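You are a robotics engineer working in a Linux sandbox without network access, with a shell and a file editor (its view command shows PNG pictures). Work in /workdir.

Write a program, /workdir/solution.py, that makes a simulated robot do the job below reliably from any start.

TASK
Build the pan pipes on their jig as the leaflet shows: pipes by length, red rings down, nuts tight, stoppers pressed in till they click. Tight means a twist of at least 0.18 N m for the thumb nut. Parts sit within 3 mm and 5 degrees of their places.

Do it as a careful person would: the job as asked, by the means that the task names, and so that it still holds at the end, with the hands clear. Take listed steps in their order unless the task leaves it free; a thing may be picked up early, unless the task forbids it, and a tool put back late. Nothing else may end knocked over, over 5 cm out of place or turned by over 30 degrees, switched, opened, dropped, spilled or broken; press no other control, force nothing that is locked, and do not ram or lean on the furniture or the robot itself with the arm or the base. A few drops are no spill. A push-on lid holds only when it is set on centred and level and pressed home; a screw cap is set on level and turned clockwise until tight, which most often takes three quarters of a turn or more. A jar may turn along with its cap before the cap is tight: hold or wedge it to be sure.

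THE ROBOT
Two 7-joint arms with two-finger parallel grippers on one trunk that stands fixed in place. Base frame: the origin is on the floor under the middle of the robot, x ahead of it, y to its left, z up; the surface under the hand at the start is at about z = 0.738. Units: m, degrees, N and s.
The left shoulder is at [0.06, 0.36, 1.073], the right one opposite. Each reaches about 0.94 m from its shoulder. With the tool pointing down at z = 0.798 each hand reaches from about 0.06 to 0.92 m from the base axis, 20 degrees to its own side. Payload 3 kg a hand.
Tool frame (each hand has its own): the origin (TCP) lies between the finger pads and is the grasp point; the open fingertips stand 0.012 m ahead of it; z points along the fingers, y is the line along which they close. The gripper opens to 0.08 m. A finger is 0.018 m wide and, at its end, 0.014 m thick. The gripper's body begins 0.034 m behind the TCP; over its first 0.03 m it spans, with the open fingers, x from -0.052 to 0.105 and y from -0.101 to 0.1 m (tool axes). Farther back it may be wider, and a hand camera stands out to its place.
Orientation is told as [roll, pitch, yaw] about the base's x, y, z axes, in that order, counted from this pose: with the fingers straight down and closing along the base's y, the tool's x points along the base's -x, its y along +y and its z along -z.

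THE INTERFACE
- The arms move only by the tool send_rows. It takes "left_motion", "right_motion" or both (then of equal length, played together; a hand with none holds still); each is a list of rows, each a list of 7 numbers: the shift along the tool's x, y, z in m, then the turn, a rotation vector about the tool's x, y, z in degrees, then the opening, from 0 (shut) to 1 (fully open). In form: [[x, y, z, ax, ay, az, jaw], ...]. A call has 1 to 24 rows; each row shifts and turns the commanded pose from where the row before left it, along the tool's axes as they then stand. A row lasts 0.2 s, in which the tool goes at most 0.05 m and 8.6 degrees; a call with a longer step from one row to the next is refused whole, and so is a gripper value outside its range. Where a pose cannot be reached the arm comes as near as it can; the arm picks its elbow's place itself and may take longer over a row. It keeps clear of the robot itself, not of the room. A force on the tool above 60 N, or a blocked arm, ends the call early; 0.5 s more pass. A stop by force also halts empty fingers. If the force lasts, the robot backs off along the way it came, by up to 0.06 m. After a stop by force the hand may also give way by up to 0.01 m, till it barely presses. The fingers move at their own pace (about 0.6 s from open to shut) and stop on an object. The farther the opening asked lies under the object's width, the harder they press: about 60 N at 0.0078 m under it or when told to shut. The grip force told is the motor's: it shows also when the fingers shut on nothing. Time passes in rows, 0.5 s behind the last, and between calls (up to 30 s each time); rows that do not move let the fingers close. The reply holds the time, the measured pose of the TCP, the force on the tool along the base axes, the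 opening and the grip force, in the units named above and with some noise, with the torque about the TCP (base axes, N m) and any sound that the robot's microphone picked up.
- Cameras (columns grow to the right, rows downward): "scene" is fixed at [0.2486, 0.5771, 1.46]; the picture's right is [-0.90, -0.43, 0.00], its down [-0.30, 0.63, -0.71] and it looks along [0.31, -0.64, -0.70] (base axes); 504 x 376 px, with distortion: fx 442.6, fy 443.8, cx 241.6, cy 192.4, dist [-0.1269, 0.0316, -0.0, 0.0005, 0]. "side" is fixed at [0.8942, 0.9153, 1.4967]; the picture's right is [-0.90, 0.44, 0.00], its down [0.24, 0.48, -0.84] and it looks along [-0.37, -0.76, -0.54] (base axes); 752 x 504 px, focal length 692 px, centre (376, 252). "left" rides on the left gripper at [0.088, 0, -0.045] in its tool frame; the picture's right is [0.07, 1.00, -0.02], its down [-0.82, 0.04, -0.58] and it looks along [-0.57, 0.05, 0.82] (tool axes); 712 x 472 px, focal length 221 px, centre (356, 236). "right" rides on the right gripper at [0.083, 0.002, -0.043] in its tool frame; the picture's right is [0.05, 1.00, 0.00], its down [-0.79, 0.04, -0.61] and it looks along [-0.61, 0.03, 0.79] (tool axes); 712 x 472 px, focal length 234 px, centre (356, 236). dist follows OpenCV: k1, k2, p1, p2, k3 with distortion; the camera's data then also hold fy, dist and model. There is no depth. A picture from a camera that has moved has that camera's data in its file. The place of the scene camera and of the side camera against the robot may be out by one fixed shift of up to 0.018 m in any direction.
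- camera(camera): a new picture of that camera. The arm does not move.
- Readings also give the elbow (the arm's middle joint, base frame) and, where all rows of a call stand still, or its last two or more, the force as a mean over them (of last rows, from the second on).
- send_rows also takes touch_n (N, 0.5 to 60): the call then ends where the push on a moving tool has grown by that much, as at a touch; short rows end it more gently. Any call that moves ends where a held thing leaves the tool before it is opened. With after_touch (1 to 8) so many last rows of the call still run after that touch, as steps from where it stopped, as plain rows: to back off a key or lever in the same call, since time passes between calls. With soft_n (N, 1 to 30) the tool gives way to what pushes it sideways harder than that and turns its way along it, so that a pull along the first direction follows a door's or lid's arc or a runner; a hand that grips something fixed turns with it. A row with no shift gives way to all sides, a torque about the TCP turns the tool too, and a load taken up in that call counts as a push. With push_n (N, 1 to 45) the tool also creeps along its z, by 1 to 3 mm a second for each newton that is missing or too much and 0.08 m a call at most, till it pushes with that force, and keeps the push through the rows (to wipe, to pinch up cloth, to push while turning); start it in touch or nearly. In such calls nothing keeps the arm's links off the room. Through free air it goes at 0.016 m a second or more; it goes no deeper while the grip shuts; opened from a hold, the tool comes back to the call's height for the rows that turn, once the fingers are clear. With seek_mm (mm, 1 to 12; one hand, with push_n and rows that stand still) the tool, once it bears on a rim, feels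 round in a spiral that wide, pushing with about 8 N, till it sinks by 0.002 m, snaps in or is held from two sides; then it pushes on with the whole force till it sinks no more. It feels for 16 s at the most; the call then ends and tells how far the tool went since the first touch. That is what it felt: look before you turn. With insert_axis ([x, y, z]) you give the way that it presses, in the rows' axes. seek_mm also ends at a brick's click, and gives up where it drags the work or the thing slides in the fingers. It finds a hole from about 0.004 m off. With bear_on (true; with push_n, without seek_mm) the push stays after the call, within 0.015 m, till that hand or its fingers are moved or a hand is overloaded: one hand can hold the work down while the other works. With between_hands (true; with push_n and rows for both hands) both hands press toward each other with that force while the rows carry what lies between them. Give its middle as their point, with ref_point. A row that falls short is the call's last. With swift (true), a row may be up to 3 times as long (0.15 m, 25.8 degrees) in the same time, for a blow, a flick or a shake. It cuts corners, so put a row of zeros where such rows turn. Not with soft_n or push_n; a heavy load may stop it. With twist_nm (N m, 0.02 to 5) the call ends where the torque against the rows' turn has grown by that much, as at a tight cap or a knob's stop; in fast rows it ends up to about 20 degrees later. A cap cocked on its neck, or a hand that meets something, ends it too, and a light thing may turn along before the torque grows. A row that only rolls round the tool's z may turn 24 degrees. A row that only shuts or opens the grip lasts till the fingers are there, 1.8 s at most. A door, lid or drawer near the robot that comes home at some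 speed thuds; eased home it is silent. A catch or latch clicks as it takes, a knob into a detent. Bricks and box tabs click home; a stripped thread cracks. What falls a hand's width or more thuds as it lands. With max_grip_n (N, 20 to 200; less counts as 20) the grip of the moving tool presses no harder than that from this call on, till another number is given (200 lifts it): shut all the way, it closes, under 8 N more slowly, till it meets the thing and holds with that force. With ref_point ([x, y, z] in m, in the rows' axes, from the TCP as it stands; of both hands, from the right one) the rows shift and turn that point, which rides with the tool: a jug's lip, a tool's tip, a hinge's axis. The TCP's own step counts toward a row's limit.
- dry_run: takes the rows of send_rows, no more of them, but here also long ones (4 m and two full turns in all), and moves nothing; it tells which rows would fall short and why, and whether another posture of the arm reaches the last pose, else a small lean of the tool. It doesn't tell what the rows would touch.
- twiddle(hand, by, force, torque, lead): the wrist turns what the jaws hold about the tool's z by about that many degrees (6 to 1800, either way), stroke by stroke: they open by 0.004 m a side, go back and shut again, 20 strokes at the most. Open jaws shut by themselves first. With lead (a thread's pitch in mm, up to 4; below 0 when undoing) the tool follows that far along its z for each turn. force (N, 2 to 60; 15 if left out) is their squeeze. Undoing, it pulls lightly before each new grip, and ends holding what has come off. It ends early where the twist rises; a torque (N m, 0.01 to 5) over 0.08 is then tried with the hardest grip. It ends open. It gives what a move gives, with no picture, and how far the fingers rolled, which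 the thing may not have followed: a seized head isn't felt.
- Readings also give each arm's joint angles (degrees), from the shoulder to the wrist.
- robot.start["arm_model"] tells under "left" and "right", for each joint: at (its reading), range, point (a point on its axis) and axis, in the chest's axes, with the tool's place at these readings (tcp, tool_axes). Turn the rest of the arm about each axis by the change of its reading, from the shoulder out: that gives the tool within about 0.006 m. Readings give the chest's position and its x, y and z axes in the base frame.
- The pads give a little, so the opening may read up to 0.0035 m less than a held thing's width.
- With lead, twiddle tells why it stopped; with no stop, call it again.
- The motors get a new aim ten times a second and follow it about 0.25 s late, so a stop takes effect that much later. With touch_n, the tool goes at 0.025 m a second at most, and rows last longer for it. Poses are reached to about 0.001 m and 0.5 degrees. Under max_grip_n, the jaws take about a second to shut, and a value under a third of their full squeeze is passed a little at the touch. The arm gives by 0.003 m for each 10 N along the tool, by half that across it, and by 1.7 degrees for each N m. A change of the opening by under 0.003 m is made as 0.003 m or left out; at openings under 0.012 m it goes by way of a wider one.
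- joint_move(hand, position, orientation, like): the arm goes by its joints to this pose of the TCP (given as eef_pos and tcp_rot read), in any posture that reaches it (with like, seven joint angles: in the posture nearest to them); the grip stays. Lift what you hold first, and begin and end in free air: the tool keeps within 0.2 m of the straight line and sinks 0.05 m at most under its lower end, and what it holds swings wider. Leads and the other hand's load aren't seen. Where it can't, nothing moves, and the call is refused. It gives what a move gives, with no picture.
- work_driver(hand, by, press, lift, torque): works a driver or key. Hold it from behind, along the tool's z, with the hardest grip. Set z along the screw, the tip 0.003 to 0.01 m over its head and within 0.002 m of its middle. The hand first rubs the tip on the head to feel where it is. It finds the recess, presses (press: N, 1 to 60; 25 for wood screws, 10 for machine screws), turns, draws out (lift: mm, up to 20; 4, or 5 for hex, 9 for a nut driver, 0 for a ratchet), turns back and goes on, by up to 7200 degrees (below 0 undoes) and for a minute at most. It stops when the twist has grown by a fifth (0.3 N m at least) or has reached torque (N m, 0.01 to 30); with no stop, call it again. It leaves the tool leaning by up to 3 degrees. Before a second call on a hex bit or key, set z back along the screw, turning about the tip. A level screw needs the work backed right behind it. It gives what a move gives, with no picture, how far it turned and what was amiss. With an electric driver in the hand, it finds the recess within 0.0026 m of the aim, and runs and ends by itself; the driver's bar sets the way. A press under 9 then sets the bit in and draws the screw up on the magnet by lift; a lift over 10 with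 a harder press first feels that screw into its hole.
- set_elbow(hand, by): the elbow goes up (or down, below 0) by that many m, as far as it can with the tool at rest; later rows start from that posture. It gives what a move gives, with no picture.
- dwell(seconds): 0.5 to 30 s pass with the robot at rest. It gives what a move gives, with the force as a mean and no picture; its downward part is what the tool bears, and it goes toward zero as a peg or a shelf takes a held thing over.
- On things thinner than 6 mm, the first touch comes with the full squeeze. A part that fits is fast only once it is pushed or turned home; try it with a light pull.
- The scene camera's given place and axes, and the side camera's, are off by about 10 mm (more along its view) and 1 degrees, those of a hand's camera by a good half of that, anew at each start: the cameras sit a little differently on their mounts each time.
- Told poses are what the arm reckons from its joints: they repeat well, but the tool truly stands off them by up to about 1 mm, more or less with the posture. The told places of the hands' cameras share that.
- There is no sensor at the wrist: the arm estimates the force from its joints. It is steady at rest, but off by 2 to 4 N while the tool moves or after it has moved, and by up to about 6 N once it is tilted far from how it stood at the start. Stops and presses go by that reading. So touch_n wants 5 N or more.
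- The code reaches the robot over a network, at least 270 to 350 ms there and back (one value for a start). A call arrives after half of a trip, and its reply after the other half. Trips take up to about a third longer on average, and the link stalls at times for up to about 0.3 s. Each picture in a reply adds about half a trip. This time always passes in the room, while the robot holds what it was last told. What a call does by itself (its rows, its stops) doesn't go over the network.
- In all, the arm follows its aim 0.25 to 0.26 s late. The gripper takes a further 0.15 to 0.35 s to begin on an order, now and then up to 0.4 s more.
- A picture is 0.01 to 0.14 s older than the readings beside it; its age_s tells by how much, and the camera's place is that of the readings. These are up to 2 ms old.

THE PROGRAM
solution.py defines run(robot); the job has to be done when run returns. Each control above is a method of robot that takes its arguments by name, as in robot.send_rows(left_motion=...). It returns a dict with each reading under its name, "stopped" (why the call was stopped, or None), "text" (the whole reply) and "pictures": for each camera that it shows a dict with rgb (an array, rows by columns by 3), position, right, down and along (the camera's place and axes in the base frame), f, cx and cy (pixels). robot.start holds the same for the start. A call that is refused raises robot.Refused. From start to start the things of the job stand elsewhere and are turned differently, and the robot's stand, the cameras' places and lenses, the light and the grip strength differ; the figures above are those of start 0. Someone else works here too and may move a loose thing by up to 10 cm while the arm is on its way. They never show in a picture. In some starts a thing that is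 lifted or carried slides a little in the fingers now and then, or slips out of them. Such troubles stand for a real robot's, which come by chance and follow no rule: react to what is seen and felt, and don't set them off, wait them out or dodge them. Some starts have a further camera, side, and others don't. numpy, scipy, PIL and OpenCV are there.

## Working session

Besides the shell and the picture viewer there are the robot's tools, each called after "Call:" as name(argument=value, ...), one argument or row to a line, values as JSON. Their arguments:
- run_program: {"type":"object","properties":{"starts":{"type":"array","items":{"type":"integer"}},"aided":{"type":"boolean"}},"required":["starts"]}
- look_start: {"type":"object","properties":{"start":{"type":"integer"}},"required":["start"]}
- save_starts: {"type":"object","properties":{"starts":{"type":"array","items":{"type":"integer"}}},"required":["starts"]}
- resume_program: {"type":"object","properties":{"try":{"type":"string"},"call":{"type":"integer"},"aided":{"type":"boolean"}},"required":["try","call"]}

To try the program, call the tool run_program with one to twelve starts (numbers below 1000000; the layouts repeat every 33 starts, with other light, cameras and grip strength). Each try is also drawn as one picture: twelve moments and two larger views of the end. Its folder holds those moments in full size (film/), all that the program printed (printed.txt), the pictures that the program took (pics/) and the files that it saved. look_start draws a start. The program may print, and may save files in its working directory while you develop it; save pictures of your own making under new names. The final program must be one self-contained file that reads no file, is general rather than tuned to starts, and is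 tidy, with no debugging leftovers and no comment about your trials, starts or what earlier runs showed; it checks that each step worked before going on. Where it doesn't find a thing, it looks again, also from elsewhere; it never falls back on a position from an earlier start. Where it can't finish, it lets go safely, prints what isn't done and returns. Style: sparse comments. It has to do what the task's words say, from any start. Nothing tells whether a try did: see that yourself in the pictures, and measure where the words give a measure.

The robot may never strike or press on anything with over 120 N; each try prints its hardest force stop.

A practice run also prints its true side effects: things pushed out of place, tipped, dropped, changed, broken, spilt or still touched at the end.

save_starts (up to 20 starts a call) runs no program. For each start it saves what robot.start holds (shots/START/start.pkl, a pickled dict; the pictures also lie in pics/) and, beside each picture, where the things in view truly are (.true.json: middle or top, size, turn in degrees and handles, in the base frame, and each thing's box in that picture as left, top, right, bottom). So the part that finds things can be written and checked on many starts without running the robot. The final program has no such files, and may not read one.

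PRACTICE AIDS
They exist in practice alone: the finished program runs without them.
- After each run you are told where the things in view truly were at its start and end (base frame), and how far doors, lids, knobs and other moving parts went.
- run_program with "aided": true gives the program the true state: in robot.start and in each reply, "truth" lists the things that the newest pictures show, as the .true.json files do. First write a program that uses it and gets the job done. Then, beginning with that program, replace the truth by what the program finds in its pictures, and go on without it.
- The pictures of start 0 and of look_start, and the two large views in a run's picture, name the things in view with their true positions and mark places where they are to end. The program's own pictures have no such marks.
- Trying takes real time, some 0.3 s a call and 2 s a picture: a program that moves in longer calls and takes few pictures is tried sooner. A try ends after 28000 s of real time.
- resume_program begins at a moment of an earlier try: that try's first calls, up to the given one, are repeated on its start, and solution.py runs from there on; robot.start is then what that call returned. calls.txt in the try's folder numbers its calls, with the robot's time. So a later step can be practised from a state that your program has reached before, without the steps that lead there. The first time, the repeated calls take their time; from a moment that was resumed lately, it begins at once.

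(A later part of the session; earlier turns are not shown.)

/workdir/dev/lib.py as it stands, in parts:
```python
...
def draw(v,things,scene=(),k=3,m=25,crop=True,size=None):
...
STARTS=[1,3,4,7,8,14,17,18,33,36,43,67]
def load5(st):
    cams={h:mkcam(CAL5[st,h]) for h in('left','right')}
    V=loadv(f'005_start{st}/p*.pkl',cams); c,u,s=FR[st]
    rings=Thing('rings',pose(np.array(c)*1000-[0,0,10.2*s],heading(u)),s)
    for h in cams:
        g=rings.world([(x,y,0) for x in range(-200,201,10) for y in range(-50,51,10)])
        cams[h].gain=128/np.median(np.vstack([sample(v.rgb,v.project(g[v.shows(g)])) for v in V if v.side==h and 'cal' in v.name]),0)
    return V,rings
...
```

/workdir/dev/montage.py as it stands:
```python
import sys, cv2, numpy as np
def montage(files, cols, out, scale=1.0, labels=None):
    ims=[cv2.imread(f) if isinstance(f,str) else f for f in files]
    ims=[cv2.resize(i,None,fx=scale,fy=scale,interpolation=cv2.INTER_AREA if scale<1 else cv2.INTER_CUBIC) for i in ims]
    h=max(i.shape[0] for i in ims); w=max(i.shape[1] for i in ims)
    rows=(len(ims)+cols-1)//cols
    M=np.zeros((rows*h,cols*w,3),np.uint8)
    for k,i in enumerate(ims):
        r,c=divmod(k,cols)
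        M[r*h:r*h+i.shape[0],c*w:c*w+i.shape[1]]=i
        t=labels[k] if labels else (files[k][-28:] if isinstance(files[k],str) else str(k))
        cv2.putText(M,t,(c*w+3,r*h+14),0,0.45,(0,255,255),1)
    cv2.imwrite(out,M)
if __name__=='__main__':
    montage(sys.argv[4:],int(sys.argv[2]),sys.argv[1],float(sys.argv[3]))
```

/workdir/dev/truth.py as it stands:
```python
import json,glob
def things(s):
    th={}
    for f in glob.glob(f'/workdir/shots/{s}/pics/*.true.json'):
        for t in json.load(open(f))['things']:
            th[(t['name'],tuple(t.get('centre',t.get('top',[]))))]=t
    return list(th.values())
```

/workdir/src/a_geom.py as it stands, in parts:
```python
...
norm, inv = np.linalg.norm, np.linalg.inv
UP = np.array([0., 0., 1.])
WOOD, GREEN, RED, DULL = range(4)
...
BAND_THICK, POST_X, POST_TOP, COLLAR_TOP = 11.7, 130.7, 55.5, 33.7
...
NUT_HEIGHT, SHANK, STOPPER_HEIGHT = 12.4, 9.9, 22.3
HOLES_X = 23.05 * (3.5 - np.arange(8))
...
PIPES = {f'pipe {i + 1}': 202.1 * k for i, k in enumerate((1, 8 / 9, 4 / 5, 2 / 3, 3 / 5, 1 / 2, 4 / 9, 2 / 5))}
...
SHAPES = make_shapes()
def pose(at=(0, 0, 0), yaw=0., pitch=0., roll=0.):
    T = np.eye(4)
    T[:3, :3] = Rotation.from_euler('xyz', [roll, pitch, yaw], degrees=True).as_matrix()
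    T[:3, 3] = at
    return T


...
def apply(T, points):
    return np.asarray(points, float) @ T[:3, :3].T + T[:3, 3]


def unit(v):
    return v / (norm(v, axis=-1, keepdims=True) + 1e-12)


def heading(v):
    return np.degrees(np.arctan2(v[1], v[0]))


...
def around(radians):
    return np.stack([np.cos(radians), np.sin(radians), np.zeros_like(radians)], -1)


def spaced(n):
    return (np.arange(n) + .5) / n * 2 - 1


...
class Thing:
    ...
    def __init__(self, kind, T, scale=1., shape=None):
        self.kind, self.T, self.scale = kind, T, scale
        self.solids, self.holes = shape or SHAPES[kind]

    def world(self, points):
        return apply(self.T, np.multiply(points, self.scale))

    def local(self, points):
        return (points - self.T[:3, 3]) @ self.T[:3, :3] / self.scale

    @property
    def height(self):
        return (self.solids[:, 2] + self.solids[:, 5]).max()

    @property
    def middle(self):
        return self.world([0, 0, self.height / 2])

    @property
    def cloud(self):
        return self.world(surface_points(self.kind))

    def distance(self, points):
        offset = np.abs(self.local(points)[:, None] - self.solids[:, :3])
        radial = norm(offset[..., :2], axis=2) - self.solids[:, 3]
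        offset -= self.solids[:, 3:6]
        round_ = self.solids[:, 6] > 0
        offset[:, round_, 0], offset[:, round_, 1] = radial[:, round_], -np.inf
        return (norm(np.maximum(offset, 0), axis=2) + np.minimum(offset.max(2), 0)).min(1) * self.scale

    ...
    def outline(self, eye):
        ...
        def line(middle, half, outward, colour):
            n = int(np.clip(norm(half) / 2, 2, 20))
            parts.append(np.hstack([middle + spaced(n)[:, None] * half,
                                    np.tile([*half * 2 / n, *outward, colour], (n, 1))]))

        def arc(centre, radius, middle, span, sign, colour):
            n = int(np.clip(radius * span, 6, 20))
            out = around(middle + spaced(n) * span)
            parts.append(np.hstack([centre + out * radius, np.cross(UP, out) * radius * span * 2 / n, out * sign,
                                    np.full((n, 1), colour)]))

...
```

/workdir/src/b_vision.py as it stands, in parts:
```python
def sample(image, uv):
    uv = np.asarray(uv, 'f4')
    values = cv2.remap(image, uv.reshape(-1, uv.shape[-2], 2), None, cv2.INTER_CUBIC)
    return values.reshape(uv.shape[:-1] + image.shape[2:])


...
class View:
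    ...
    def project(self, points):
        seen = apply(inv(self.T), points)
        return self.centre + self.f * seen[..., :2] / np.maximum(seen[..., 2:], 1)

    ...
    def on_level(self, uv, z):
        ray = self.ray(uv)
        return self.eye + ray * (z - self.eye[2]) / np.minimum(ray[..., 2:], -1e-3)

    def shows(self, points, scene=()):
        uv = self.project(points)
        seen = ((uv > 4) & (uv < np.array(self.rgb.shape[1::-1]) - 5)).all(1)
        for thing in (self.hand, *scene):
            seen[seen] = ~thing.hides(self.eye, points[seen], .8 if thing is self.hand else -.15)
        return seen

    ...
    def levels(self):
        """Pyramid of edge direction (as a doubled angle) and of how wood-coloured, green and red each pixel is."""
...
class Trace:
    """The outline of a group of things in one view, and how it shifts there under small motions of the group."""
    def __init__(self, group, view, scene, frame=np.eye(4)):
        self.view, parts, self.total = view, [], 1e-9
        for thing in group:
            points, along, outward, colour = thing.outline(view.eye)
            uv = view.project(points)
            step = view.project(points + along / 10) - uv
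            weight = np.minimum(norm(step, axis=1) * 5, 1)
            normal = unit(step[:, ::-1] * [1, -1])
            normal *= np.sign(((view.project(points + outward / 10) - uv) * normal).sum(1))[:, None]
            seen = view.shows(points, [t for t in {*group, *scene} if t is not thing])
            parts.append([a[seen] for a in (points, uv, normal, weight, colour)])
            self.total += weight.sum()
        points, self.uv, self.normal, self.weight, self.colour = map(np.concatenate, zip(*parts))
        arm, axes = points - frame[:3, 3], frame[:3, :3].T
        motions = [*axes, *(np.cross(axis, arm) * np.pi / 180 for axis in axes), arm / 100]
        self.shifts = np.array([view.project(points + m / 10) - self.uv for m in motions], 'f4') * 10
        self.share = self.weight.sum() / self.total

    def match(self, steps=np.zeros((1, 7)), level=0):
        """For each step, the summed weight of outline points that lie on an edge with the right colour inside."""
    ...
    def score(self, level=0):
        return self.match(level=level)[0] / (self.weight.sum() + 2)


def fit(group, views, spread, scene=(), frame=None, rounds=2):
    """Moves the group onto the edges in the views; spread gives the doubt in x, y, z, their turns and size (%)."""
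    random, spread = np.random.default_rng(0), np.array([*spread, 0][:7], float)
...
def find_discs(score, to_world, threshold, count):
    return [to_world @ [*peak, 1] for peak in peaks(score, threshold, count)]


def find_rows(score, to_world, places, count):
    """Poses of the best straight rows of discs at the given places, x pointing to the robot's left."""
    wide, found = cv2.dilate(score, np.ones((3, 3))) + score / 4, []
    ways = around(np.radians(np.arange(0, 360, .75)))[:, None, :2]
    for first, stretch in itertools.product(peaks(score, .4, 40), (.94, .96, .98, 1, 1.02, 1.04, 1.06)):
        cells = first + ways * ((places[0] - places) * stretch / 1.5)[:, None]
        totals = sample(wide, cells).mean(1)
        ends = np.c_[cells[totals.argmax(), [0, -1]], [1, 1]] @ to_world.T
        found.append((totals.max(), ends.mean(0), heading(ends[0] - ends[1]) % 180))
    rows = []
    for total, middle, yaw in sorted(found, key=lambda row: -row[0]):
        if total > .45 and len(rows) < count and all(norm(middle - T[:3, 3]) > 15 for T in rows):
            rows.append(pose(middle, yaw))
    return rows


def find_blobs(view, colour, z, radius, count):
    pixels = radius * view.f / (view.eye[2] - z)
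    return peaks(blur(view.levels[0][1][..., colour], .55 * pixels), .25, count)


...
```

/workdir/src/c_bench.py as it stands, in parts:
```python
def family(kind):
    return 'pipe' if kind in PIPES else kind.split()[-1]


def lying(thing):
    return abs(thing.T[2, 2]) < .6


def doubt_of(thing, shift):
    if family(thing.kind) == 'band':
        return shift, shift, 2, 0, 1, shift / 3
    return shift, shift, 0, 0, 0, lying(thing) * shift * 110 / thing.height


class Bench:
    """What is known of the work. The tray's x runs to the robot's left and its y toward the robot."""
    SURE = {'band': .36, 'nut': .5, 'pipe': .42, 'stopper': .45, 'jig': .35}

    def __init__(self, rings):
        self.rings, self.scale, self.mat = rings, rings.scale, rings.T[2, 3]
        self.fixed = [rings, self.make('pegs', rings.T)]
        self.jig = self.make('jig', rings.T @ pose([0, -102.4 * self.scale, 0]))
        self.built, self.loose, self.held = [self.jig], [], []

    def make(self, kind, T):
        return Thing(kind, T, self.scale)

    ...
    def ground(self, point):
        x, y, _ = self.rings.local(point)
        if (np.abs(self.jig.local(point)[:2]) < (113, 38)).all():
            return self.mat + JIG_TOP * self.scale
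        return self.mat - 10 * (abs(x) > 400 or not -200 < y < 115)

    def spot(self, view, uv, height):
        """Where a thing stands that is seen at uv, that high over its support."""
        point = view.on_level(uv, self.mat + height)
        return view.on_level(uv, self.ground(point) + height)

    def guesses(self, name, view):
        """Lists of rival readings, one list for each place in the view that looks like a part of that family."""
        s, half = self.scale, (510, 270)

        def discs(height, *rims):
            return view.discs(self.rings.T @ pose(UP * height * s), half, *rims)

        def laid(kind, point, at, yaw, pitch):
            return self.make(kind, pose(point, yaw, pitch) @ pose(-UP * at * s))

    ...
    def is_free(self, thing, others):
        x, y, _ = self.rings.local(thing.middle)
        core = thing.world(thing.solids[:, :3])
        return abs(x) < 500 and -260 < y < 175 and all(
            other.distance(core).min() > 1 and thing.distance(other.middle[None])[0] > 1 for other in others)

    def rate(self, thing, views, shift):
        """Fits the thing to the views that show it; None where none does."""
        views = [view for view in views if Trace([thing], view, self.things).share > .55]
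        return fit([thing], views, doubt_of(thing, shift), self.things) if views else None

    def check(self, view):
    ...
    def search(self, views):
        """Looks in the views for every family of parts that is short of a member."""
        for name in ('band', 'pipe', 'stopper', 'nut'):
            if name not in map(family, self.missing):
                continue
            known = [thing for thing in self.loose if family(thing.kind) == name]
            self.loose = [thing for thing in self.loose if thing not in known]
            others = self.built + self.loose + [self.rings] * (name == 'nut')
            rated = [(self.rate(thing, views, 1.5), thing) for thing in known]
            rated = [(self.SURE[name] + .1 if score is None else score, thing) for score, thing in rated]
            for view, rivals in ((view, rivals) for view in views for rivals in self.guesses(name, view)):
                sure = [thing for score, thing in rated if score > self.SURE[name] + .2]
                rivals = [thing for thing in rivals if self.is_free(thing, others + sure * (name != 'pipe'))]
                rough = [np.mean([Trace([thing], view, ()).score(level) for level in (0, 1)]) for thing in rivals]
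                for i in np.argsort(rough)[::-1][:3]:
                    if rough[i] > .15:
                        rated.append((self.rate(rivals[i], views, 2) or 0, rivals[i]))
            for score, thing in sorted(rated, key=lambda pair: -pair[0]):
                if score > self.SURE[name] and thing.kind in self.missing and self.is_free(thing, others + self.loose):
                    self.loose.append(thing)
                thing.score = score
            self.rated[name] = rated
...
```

View /tmp/m.png

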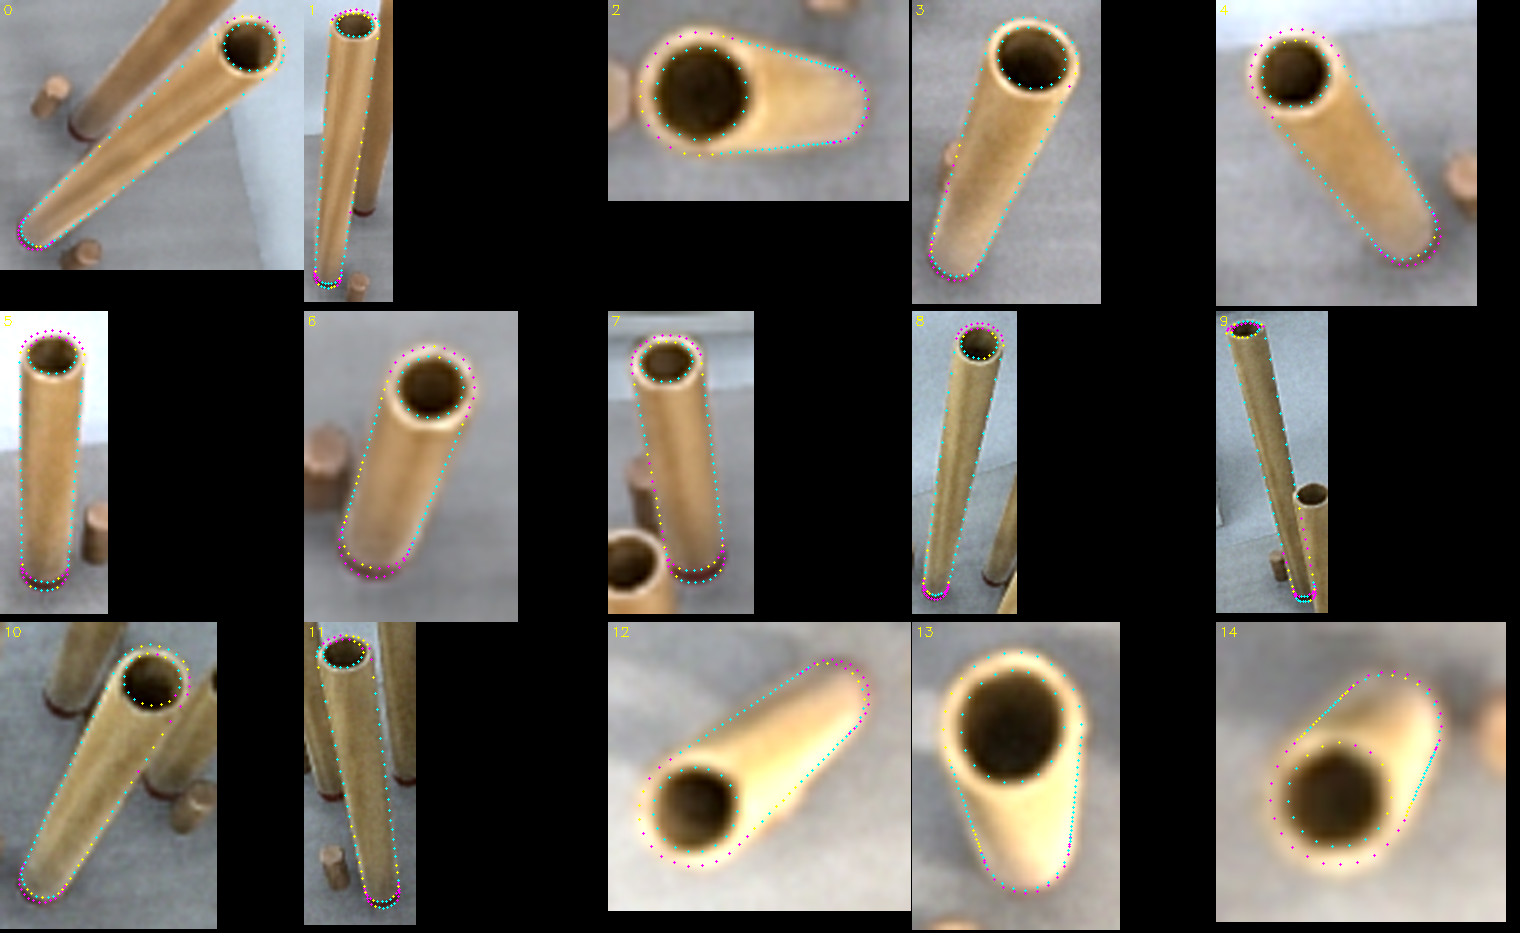

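```bash
cd /workdir/src && python3 - <<'E'
a=open('a_geom.py').read()
a=a.replace("n = int(np.clip(radius * span, 6, 20))","n = int(np.clip(radius * span * 2, 6, 28) if sign < 0 else np.clip(radius * span / 2, 5, 16))")
a=a.replace("n = int(np.clip(norm(half) / 2, 2, 20))","n = int(np.clip(norm(half) / 1.2, 2, 16))")
open('a_geom.py','w').write(a)
c=open('c_bench.py').read()
c=c.replace("return shift, shift, 0, 0, 0, lying(thing) * shift * 110 / thing.height","""if lying(thing):
        return shift, shift, 0, 0, 0, shift * 110 / thing.height
    return shift, shift, 0, 0, 0, 0""")
c=c.replace("""        return fit([thing], views, doubt_of(thing, shift), self.things) if views else None
""","""        if thing.kind in PIPES and not lying(thing) and len(views) > 1:
            trial = self.make(thing.kind, thing.T)
            fit([trial], views, (shift, shift, 5, 0, 0, 0), self.things)
            if abs(trial.T[2, 3] - thing.T[2, 3]) > 4:
                return 0.
        return fit([thing], views, doubt_of(thing, shift), self.things) if views else None
""")
c=c.replace("SURE = {'band': .36, 'nut': .5, 'pipe': .42, 'stopper': .45, 'jig': .35}","SURE = {'band': .36, 'nut': .45, 'pipe': .4, 'stopper': .4, 'jig': .35}")
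c=c.replace("""            rated = [(self.rate(thing, views, 1.5), thing) for thing in known]
""","""            rated = [(self.rate(thing, views, 1.5), thing) for thing in known]
""")
c=c.replace("""                rivals = [thing for thing in rivals if self.is_free(thing, others + sure * (name != 'pipe'))]
""","""                rivals = [thing for thing in rivals if self.is_free(thing, others) and not any(
                    t.kind == thing.kind and norm(t.middle - thing.middle) < (9 if name == 'stopper' else 3) for t in sure)]
""").replace("self.SURE[name] + .2]","self.SURE[name] + .12]")
open('c_bench.py','w').write(c)
E
cd ../dev && (python3 t3.py 0 6 > /tmp/o1 & python3 t3.py 6 12 > /tmp/o2; wait; cat /tmp/o1 /tmp/o2 | sed 's/0\././g')
```

```text
1 jig .63 [  -.2  -101.84] missing ['pipe 5'] 50s
   band 24 [.69, .7] rej [(.59, .69), (.6, .7), (.69, .7)] err 2.6
   pipe 227 [.4, .45, .48, .55, .62, .66, .67] rej [(.51, .62), (.51, .62), (.52, 0)] err 63.5
   stopper 86 [.45, .51, .53, .53, .54, .55, .56, .58] rej [(.38, .58), (.4, .53), (.43, .58)] err 1.8
   nut 14 [.79, .81] rej [(.15, 0), (.28, 0), (.3, 0)] err 1.2
3 jig .57 [  -.27 -102.97] missing ['pipe 6'] 47s
   band 32 [.62, .66] rej [(.55, .66), (.57, .66), (.66, .66)] err 1.1
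   pipe 233 [.48, .51, .52, .53, .53, .58, .65] rej [(.4, .53), (.4, .53), (.48, .53)] err 91.9
   stopper 76 [.44, .49, .5, .51, .52, .52, .52, .53] rej [(.31, .52), (.32, .52), (.32, .52)] err 1.4
   nut 12 [.7, .73] rej [(.19, 0), (.22, 0), (.22, 0)] err .9
4 jig .47 [  -.14 -102.45] missing ['pipe 8', 'stopper'] 70s
   band 48 [.56, .57] rej [(.56, .57), (.56, .57), (.56, .57)] err 1.9
   pipe 188 [.41, .46, .46, .49, .51, .52, .58] rej [(.29, 0), (.33, .46), (.33, .49)] err 55.2
   stopper 90 [.44, .46, .48, .48, .51, .52] rej [(.37, .46), (.37, .46), (.38, 0)] err 21.6
   nut 12 [.65, .67] rej [(.17, 0), (.17, 0), (.19, 0)] err 2.1
7 jig .60 [  -.37 -102.32] missing [] 45s
   band 35 [.65, .7] rej [(.59, .7), (.59, .7), (.64, .65)] err .3
   pipe 291 [.5, .51, .52, .57, .6, .63, .63, .65] rej [(.35, .57), (.4, .57), (.43, .51)] err 1.3
   stopper 83 [.48, .49, .51, .52, .53, .55, .61, .63] rej [(.32, .53), (.32, .53), (.34, .63)] err .8
   nut 11 [.78, .8] rej [(.29, 0), (.4, 0), (.43, .52)] err 1.0
8 jig .53 [  -1.12 -103.41] missing [] 68s
   band 40 [.47, .64] rej [(.63, .64), (.63, .64), (.63, .64)] err 23.2
   pipe 208 [.44, .45, .53, .54, .54, .56, .58, .59] rej [(.45, .54), (.46, .54), (.46, .54)] err 1.0
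   stopper 86 [.4, .43, .46, .47, .47, .61, .66, .67] rej [(.43, .47), (.43, .47), (.44, .66)] err 8.2
   nut 14 [.68, .79] rej [(.17, 0), (.23, 0), (.24, 0)] err 1.3
14 jig .63 [  -.11 -102.52] missing ['pipe 7', 'stopper'] 76s
   band 32 [.66, .68] rej [(.57, .68), (.57, .68), (.66, .66)] err 2.4
   pipe 291 [.49, .51, .52, .52, .53, .55, .58] rej [(.33, 0), (.34, 0), (.37, .52)] err 74.1
   stopper 99 [.46, .47, .49, .52, .54, .55, .69] rej [(.39, 0), (.39, 0), (.39, 0)] err 1.2
   nut 11 [.71, .75] rej [(.13, 0), (.18, 0), (.29, 0)] err 1.1
17 jig .55 [   .31 -102.46] missing ['pipe 8'] 64s
   band 36 [.64, .66] rej [(.63, .64), (.63, .64), (.63, .64)] err 1.5
   pipe 238 [.44, .49, .49, .55, .58, .58, .6] rej [(.38, 0), (.38, 0), (.5, .55)] err 48.2
   stopper 77 [.49, .5, .52, .52, .54, .55, .57, .62] rej [(.36, .55), (.38, 0), (.39, .55)] err 1.4
   nut 14 [.68, .76] rej [(.36, .49), (.37, .49), (.38, .55)] err 1.9
18 jig .54 [   .11 -102.65] missing [] 52s
   band 38 [.51, .62] rej [(.52, .62), (.59, .51), (.62, .62)] err 22.1
   pipe 219 [.47, .5, .5, .52, .53, .55, .56, .61] rej [(.35, 0), (.35, 0), (.35, .53)] err 2.0
   stopper 61 [.43, .44, .45, .47, .48, .49, .5, .51] rej [(.29, .48), (.29, .49), (.29, .51)] err 2.0
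   nut 15 [.67, .83] rej [(.26, .5), (.35, .47), (.38, .47)] err 1.3
33 jig .50 [  -3.73 -103.42] missing ['pipe 8', 'stopper'] 90s
   band 50 [.46, .54] rej [(.46, .54), (.46, .54), (.46, .54)] err 2.1
   pipe 293 [.47, .49, .49, .51, .52, .57, .58] rej [(.37, 0), (.37, 0), (.43, .49)] err 65.8
   stopper 86 [.44, .45, .47, .49] rej [(.4, 0), (.4, 0), (.4, 0)] err 67.3
   nut 20 [.46, .55] rej [(.15, 0), (.2, 0), (.31, .51)] err 1.0
36 jig .57 [  -.22 -102.07] missing ['nut', 'stopper'] 78s
   band 46 [.43, .53] rej [(.52, .43), (.52, .43), (.53, .53)] err 24.2
   pipe 170 [.41, .45, .46, .48, .48, .52, .53, .61] rej [(.34, .46), (.35, .46), (.35, .46)] err 1.9
   stopper 86 [.4, .44, .48] rej [(.39, 0), (.39, 0), (.39, 0)] err 89.0
   nut 22 [.83] rej [(.41, 0), (.41, 0), (.41, 0)] err 605.8
43 jig .55 [  -.29 -102.79] missing [] 67s
   band 43 [.68, .7] rej [(.68, .68), (.68, .68), (.68, .68)] err 1.0
   pipe 236 [.45, .48, .49, .5, .51, .52, .54, .56] rej [(.35, .51), (.36, .51), (.44, 0)] err 1.0
   stopper 91 [.44, .47, .48, .49, .54, .59, .6, .67] rej [(.32, .6), (.33, .6), (.44, .67)] err 1.8
   nut 12 [.71, .74] rej [(.1, .45), (.2, 0), (.34, .51)] err 1.0
67 jig .60 [  -.42 -102.23] missing ['pipe 6'] 37s
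   band 30 [.6, .64] rej [(.59, .6), (.59, .6), (.59, .6)] err 1.3
   pipe 220 [.42, .47, .48, .49, .55, .58, .6] rej [(.48, .49), (.48, .49), (.48, .58)] err 65.3
   stopper 91 [.49, .5, .51, .55, .55, .56, .6, .61] rej [(.36, .6), (.36, .6), (.4, .55)] err 1.6
   nut 14 [.75, .76] rej [(.23, 0), (.28, 0), (.28, 0)] err .5
```

```bash
cd /workdir/src && python3 - <<'E'
a=open('a_geom.py').read()
a=a.replace("""    @property
    def height(self):
        return (self.solids[:, 2] + self.solids[:, 5]).max()

""","")
a=a.replace("""        self.solids, self.holes = shape or SHAPES[kind]
""","""        self.solids, self.holes = shape or SHAPES[kind]
        self.height = (self.solids[:, 2] + self.solids[:, 5]).max()
        self.radius = norm(np.abs(self.solids[:, :3] - UP * self.height / 2) + self.solids[:, 3:6], axis=1).max() * scale
""")
open('a_geom.py','w').write(a)
b=open('b_vision.py').read()
b=b.replace("""            seen = view.shows(points, [t for t in {*group, *scene} if t is not thing])
""","""            seen = view.shows(points, view.in_line(thing, {*group, *scene} - {thing}))
""")
b=b.replace("""    def shows(self, points, scene=()):""","""    def in_line(self, thing, others):
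        eye = self.eye
        across = np.eye(3) - np.outer(*[unit(thing.middle - eye)] * 2)
        return [other for other in others if norm(across @ (other.middle - eye)) < thing.radius + other.radius]

    def shows(self, points, scene=()):""")
b=b.replace("""        return self.match(level=level)[0] / (self.weight.sum() + 2)
""","""        return self.match(level=level)[0] / (self.weight.sum() + 2)

    def evidence(self, level=0):
        return self.match(level=level)[0] - .25 * self.weight.sum()
""")
b=b.replace("""def find_blobs(""","""def crossing(first, second):
    \"\"\"The point nearest to two lines, each given by two points, and how far they pass each other.\"\"\"
    (a, u), (b, v) = ((start, unit(end - start)) for start, end in (first, second))
    s, t = np.linalg.lstsq(np.c_[u, -v], b - a, rcond=None)[0]
    return (a + s * u + b + t * v) / 2, norm(a + s * u - b - t * v)


def find_blobs(""")
open('b_vision.py','w').write(b)
c=open('c_bench.py').read()
c=c[:c.index("    def guesses(")]+'''    def laid(self, kind, point, at, yaw=0., pitch=0.):
        return self.make(kind, pose(point, yaw, pitch) @ pose(-UP * at * self.scale))

    def discs(self, view, height, *rims):
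        return view.discs(self.rings.T @ pose(UP * height * self.scale), (510, 270), *rims)

    def guess_bands(self, view):
        for T in find_rows(*self.discs(view, 17, (8.95 * self.scale, 0, -1)), HOLES_X * self.scale, 4):
            yield [self.make(kind, T @ pose(-UP * BAND_THICK)) for kind in ('post band', 'plain band')]

    def guess_nuts(self, view):
        for point in find_discs(*self.discs(view, NUT_HEIGHT, (12 * self.scale, 1, 1), (2.7, 0, -1)), .35, 14):
            yield [self.laid('nut', self.spot(view, view.project(point), NUT_HEIGHT), NUT_HEIGHT)]

    def guess_stoppers(self, view):
        for uv in find_blobs(view, GREEN, self.mat, 7, 60):
            yield ([self.laid('stopper', self.spot(view, uv, 8), 15.5, yaw, 93) for yaw in range(0, 360, 30)]
                   + [self.laid('stopper', self.spot(view, uv, z), 15.5, 0, tip) for z, tip in ((15.8, 0), (6.5, 180))])

    def guess_lying_pipes(self, view):
        for uv in find_blobs(view, RED, self.mat, 4, 12):
            point, ways = self.spot(view, uv, 8.3), around(spaced(180) * np.pi)
            spokes = view.project(point + ways[:, None] * np.arange(15, 80, 5)[:, None])
            wood = sample(view.levels[2][1], spokes / 4)[..., WOOD].mean(1)
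            if wood.max() > .6:
                yield [self.laid(kind, point, 5, heading(ways[wood.argmax()]), 90) for kind in PIPES]

    def guess_standing_pipes(self, views):
        for kind in set(PIPES) & set(self.missing):
            mouths = [(view, self.spot(view, view.project(point), PIPES[kind])) for view in views
                      for point in find_discs(*self.discs(view, PIPES[kind], (6.1 * self.scale, 0, -1)), .55, 40)]
            for (view, a), (other, b) in itertools.combinations(mouths, 2):
                if norm(a - b) < 6 and unit(view.eye - a) @ unit(other.eye - a) < .97:
                    top, gap = crossing((view.eye, a), (other.eye, b))
                    if gap < 2.5 and abs(top[2] - a[2]) < 4:
                        yield [view, other], [self.laid(kind, (a + b) / 2, PIPES[kind])]

    def is_free(self, thing):
        x, y, _ = self.rings.local(thing.middle)
        others = self.built + self.loose + [self.rings] * (thing.kind == 'nut')
        return abs(x) < 500 and -260 < y < 175 and all(
            other.distance(thing.world(thing.solids[:, :3])).min() > 2 and thing.distance(other.middle[None])[0] > 2
            for other in others if norm(other.middle - thing.middle) < other.radius + thing.radius)

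    def adopt(self, places):
        """Takes the best reading of each place, from the nearest views first."""
        for views, rivals in sorted(places, key=lambda p: max(norm(view.eye - p[1][0].middle) for view in p[0])):
            def evidence(thing, level=0):
                return sum(Trace([thing], view, self.things).evidence(level) for view in views)

            if not any(thing.kind in self.missing for thing in rivals):
                continue
            rivals = sorted(filter(self.is_free, rivals), key=lambda thing: -evidence(thing, 1))[:4]
            scores = {thing: fit([thing], views, doubt_of(thing, 2), self.things) for thing in rivals}
            best = max(rivals, key=evidence, default=None)
            if best: self.log.append((best,scores[best],[round(evidence(t)) for t in rivals],rivals))
            if (best and best.kind in self.missing and scores[best] > self.SURE[family(best.kind)]
                    and Trace([best], views[0], self.things).share > .5 and self.is_free(best)):
                self.loose.append(best)

    def search(self, views):
        self.adopt(self.guess_standing_pipes(views))
        for name, guess in (('band', self.guess_bands), ('stopper', self.guess_stoppers), ('nut', self.guess_nuts),
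                            ('pipe', self.guess_lying_pipes)):
            if name in map(family, self.missing):
                self.adopt(([view], rivals) for view in views for rivals in guess(view))
    log = []
'''
c=c.replace("""        point = view.on_level(uv, self.mat + height)
        return view.on_level(uv, self.ground(point) + height)""","""        point = view.on_level(uv, self.mat + height * self.scale)
        return view.on_level(uv, self.ground(point) + height * self.scale)""")
c=c.replace("'nut': .45, 'pipe': .4, 'stopper': .4,","'nut': .45, 'pipe': .38, 'stopper': .33,")
open('c_bench.py','w').write(c)
E
cd ../dev && cat > t3.py <<'E'
from lib import *
from truth import things as TT
cv2.setNumThreads(1)
NM={'cane pipe':'pipe','thumb nut':'nut','pipe stopper':'stopper','post band':'band','plain band':'band'}
for st in STARTS[int(sys.argv[1]):int(sys.argv[2])]:
    V,r=load5(st); W=[v for v in V if 'cal' in v.name]; fit([r],W[:2]+W[5:7],(1,1,1,0,0,.3,.5))
    B=Bench(r); B.log=[]; js=fit([B.jig],W[:3],(3,3,0,0,0,1))
    U=[V[2],V[7],V[8],V[9],V[15],V[16],V[17]]
    t=time.time(); B.search(U); print(st,'missing',B.missing,'%.0fs'%(time.time()-t))
    for nm in ('band','pipe','stopper','nut'):
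        L=[l for l in B.log if family(l[0].kind)==nm]
        def same(a,b): return a.kind==b.kind and norm(a.middle-b.middle)<4 and a.T[:3,2]@b.T[:3,2]>.9
        acc=[l for l in L if l[0] in B.loose]
        marg=min([(max(l[2])-max([e for e,t in zip(l[2],l[3]) if not same(t,l[0])] or [0])) for l in acc] or [0])
        rej=sorted(round(float(l[1]),2) for l in L if l not in acc)[-3:]
        err=[min(norm((l.world([0,0,l.height/2])-np.array(x['centre'])*1000)) for l in B.loose if family(l.kind)==nm) for x in TT(st) if NM.get(x['name'])==nm and acc]
        print('  ',nm,'min %.2f'%min([l[1] for l in acc] or [0]),'marg',marg,'rej',rej,'err %.1f'%max(err or [0]),end=';')
    print()
    cv2.imwrite(f'/tmp/s{st}.png',draw(V[2],[t for t in B.loose if t.kind=='stopper'],B.things,k=1.6,m=12))
E
export OMP_NUM_THREADS=1; (python3 t3.py 0 6 > /tmp/o1 & python3 t3.py 6 12 > /tmp/o2; wait; cat /tmp/o1 /tmp/o2 | sed 's/0\././g')
```

```text
1 missing [] 4s
   band min .70 marg 6 rej [] err 23.9;   pipe min .51 marg 27 rej [.1, .22, .23] err 1.9;   stopper min .57 marg 6 rej [] err 1.0;   nut min .83 marg 17 rej [] err 1.4;
3 missing [] 4s
   band min .50 marg 4 rej [.35, .49] err 46.4;   pipe min .51 marg 31 rej [.05, .09, .15] err 1.8;   stopper min .50 marg 2 rej [] err 1.4;   nut min .78 marg 16 rej [.22, .26] err 1.0;
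4 missing [] 4s
   band min .58 marg 4 rej [] err 45.9;   pipe min .41 marg 16 rej [.07, .08, .09] err 1.9;   stopper min .45 marg 1 rej [] err 2.2;   nut min .80 marg 17 rej [.48, .61] err 1.5;
7 missing [] 5s
   band min .63 marg 6 rej [.53, .6, .62] err 22.4;   pipe min .54 marg 29 rej [.22, .22, .24] err 1.3;   stopper min .59 marg 5 rej [] err 1.5;   nut min .84 marg 18 rej [.22, .37] err 1.2;
8 missing [] 4s
   band min .75 marg 13 rej [.49, .63] err .7;   pipe min .46 marg 26 rej [.07, .11, .14] err .9;   stopper min .46 marg 2 rej [] err 1.4;   nut min .80 marg 20 rej [] err 1.4;
14 missing [] 4s
   band min .60 marg 6 rej [.54] err 22.2;   pipe min .52 marg 30 rej [.19, .23, .25] err 1.9;   stopper min .43 marg 1 rej [] err 1.1;   nut min .76 marg 15 rej [.2] err 1.8;
17 missing [] 4s
   band min .78 marg 11 rej [.65] err 2.3;   pipe min .44 marg 22 rej [.12, .16, .22] err 1.6;   stopper min .54 marg 1 rej [] err 5.0;   nut min .74 marg 15 rej [] err 1.9;
18 missing [] 4s
   band min .53 marg 4 rej [.67] err 46.6;   pipe min .52 marg 30 rej [.08, .09, .1] err 2.1;   stopper min .49 marg 6 rej [] err 2.1;   nut min .79 marg 16 rej [.6] err 1.2;
33 missing [] 4s
   band min .60 marg 6 rej [.67] err 22.8;   pipe min .48 marg 29 rej [.13, .15] err 1.2;   stopper min .50 marg 4 rej [] err 2.6;   nut min .80 marg 16 rej [] err 3.1;
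36 missing [] 4s
   band min .48 marg 3 rej [.6] err 47.5;   pipe min .52 marg 29 rej [.07, .07, .14] err 2.2;   stopper min .48 marg 4 rej [] err 3.6;   nut min .60 marg 6 rej [.18, .25, .46] err 605.1;
43 missing [] 5s
   band min .55 marg 11 rej [.1, .59] err 23.4;   pipe min .50 marg 26 rej [.09, .12, .15] err .9;   stopper min .51 marg 3 rej [] err 1.8;   nut min .46 marg 4 rej [.14, .26, .61] err 45.9;
67 missing [] 4s
   band min .64 marg 4 rej [] err 23.7;   pipe min .43 marg 22 rej [.11] err 2.1;   stopper min .59 marg 3 rej [] err 1.7;   nut min .85 marg 19 rej [.24] err 1.1;
```

```bash
cd /workdir/src && python3 - <<'E'
c=open('c_bench.py').read()
c=c.replace("""HOLES_X * self.scale, 4):
            yield [self.make(kind, T @ pose(-UP * BAND_THICK)) for kind in ('post band', 'plain band')]""","""HOLES_X * self.scale, 3):
            yield [self.make(kind, T @ pose([shift * self.scale, 0, -BAND_THICK]))
                   for kind in ('post band', 'plain band') for shift in HOLES_X[:7] - HOLES_X[3]]""")
c=c.replace("""        \"\"\"Takes the best reading of each place, from the nearest views first.\"\"\"
""","""        \"\"\"Takes the best reading of each place: the clear ones from the nearest views first, then the faint ones.\"\"\"
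        faint = []
""")
c=c.replace("""            if (best and best.kind in self.missing and scores[best] > self.SURE[family(best.kind)]
                    and Trace([best], views[0], self.things).share > .5 and self.is_free(best)):
                self.loose.append(best)
""","""            if best and Trace([best], views[0], self.things).share > .5:
                clearness = scores[best] / self.SURE[family(best.kind)]
                faint.append((clearness, best))
                if clearness > 1.35:
                    self.add(best)
        for clearness, thing in sorted(faint, key=lambda pair: -pair[0]):
            if clearness > 1:
                self.add(thing)

    def add(self, thing):
        if thing.kind in self.missing and self.is_free(thing):
            self.loose.append(thing)
""")
c=c.replace("'nut': .45,","'nut': .52,")
open('c_bench.py','w').write(c)
b=open('b_vision.py').read()
b=b.replace("all(norm(middle - T[:3, 3]) > 15 for T in rows)","all(norm(apply(inv(T), middle) / [10, 1, 1]) > 15 for T in rows)")
open('b_vision.py','w').write(b)
E
cd ../dev; export OMP_NUM_THREADS=1; (python3 t3.py 0 6 > /tmp/o1 & python3 t3.py 6 12 > /tmp/o2; wait; cat /tmp/o1 /tmp/o2 | sed 's/0\././g; s/pipe min[^;]*;//'); python3 montage.py /tmp/m.png 2 1 /tmp/s{3,4,8,14,17,18,33,36}.png
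```

```text
1 missing [] 6s
   band min .77 marg 13 rej [.16, .25, .81] err 2.6;      stopper min .57 marg 6 rej [] err 1.0;   nut min .83 marg 17 rej [] err 1.4;
3 missing [] 5s
   band min .72 marg 4 rej [.19, .59] err 3.1;      stopper min .50 marg 2 rej [] err 1.4;   nut min .78 marg 16 rej [.22, .26] err 1.0;
4 missing [] 6s
   band min .69 marg 15 rej [.16] err 2.4;      stopper min .45 marg 1 rej [] err 2.2;   nut min .80 marg 17 rej [.46, .61] err 1.5;
7 missing [] 5s
   band min .81 marg 21 rej [.28] err 1.2;      stopper min .59 marg 5 rej [] err 1.5;   nut min .84 marg 18 rej [.21] err 1.2;
8 missing [] 6s
   band min .75 marg 13 rej [.2, .3, .77] err .7;      stopper min .46 marg 2 rej [] err 1.4;   nut min .80 marg 20 rej [] err 1.4;
14 missing [] 5s
   band min .76 marg 16 rej [.2] err 2.1;      stopper min .52 marg 1 rej [.43] err 1.1;   nut min .76 marg 15 rej [] err 1.8;
17 missing [] 7s
   band min .78 marg 11 rej [.2] err 2.3;      stopper min .54 marg 1 rej [] err 5.0;   nut min .74 marg 15 rej [] err 1.9;
18 missing [] 5s
   band min .67 marg 8 rej [.19] err 1.2;      stopper min .49 marg 6 rej [] err 2.1;   nut min .79 marg 16 rej [.6] err 1.2;
33 missing [] 5s
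   band min .77 marg 22 rej [.21] err 1.9;      stopper min .50 marg 4 rej [] err 2.6;   nut min .80 marg 16 rej [] err 3.1;
36 missing [] 5s
   band min .73 marg 16 rej [.22] err 2.2;      stopper min .48 marg 4 rej [] err 3.6;   nut min .80 marg 17 rej [.25, .46, .6] err 2.0;
43 missing [] 6s
   band min .71 marg 19 rej [.19, .49] err 1.1;      stopper min .51 marg 3 rej [] err 1.8;   nut min .75 marg 14 rej [.45, .46, .61] err .8;
67 missing [] 6s
   band min .81 marg 13 rej [.24] err 2.0;      stopper min .59 marg 3 rej [] err 1.7;   nut min .85 marg 19 rej [] err 1.1;
```

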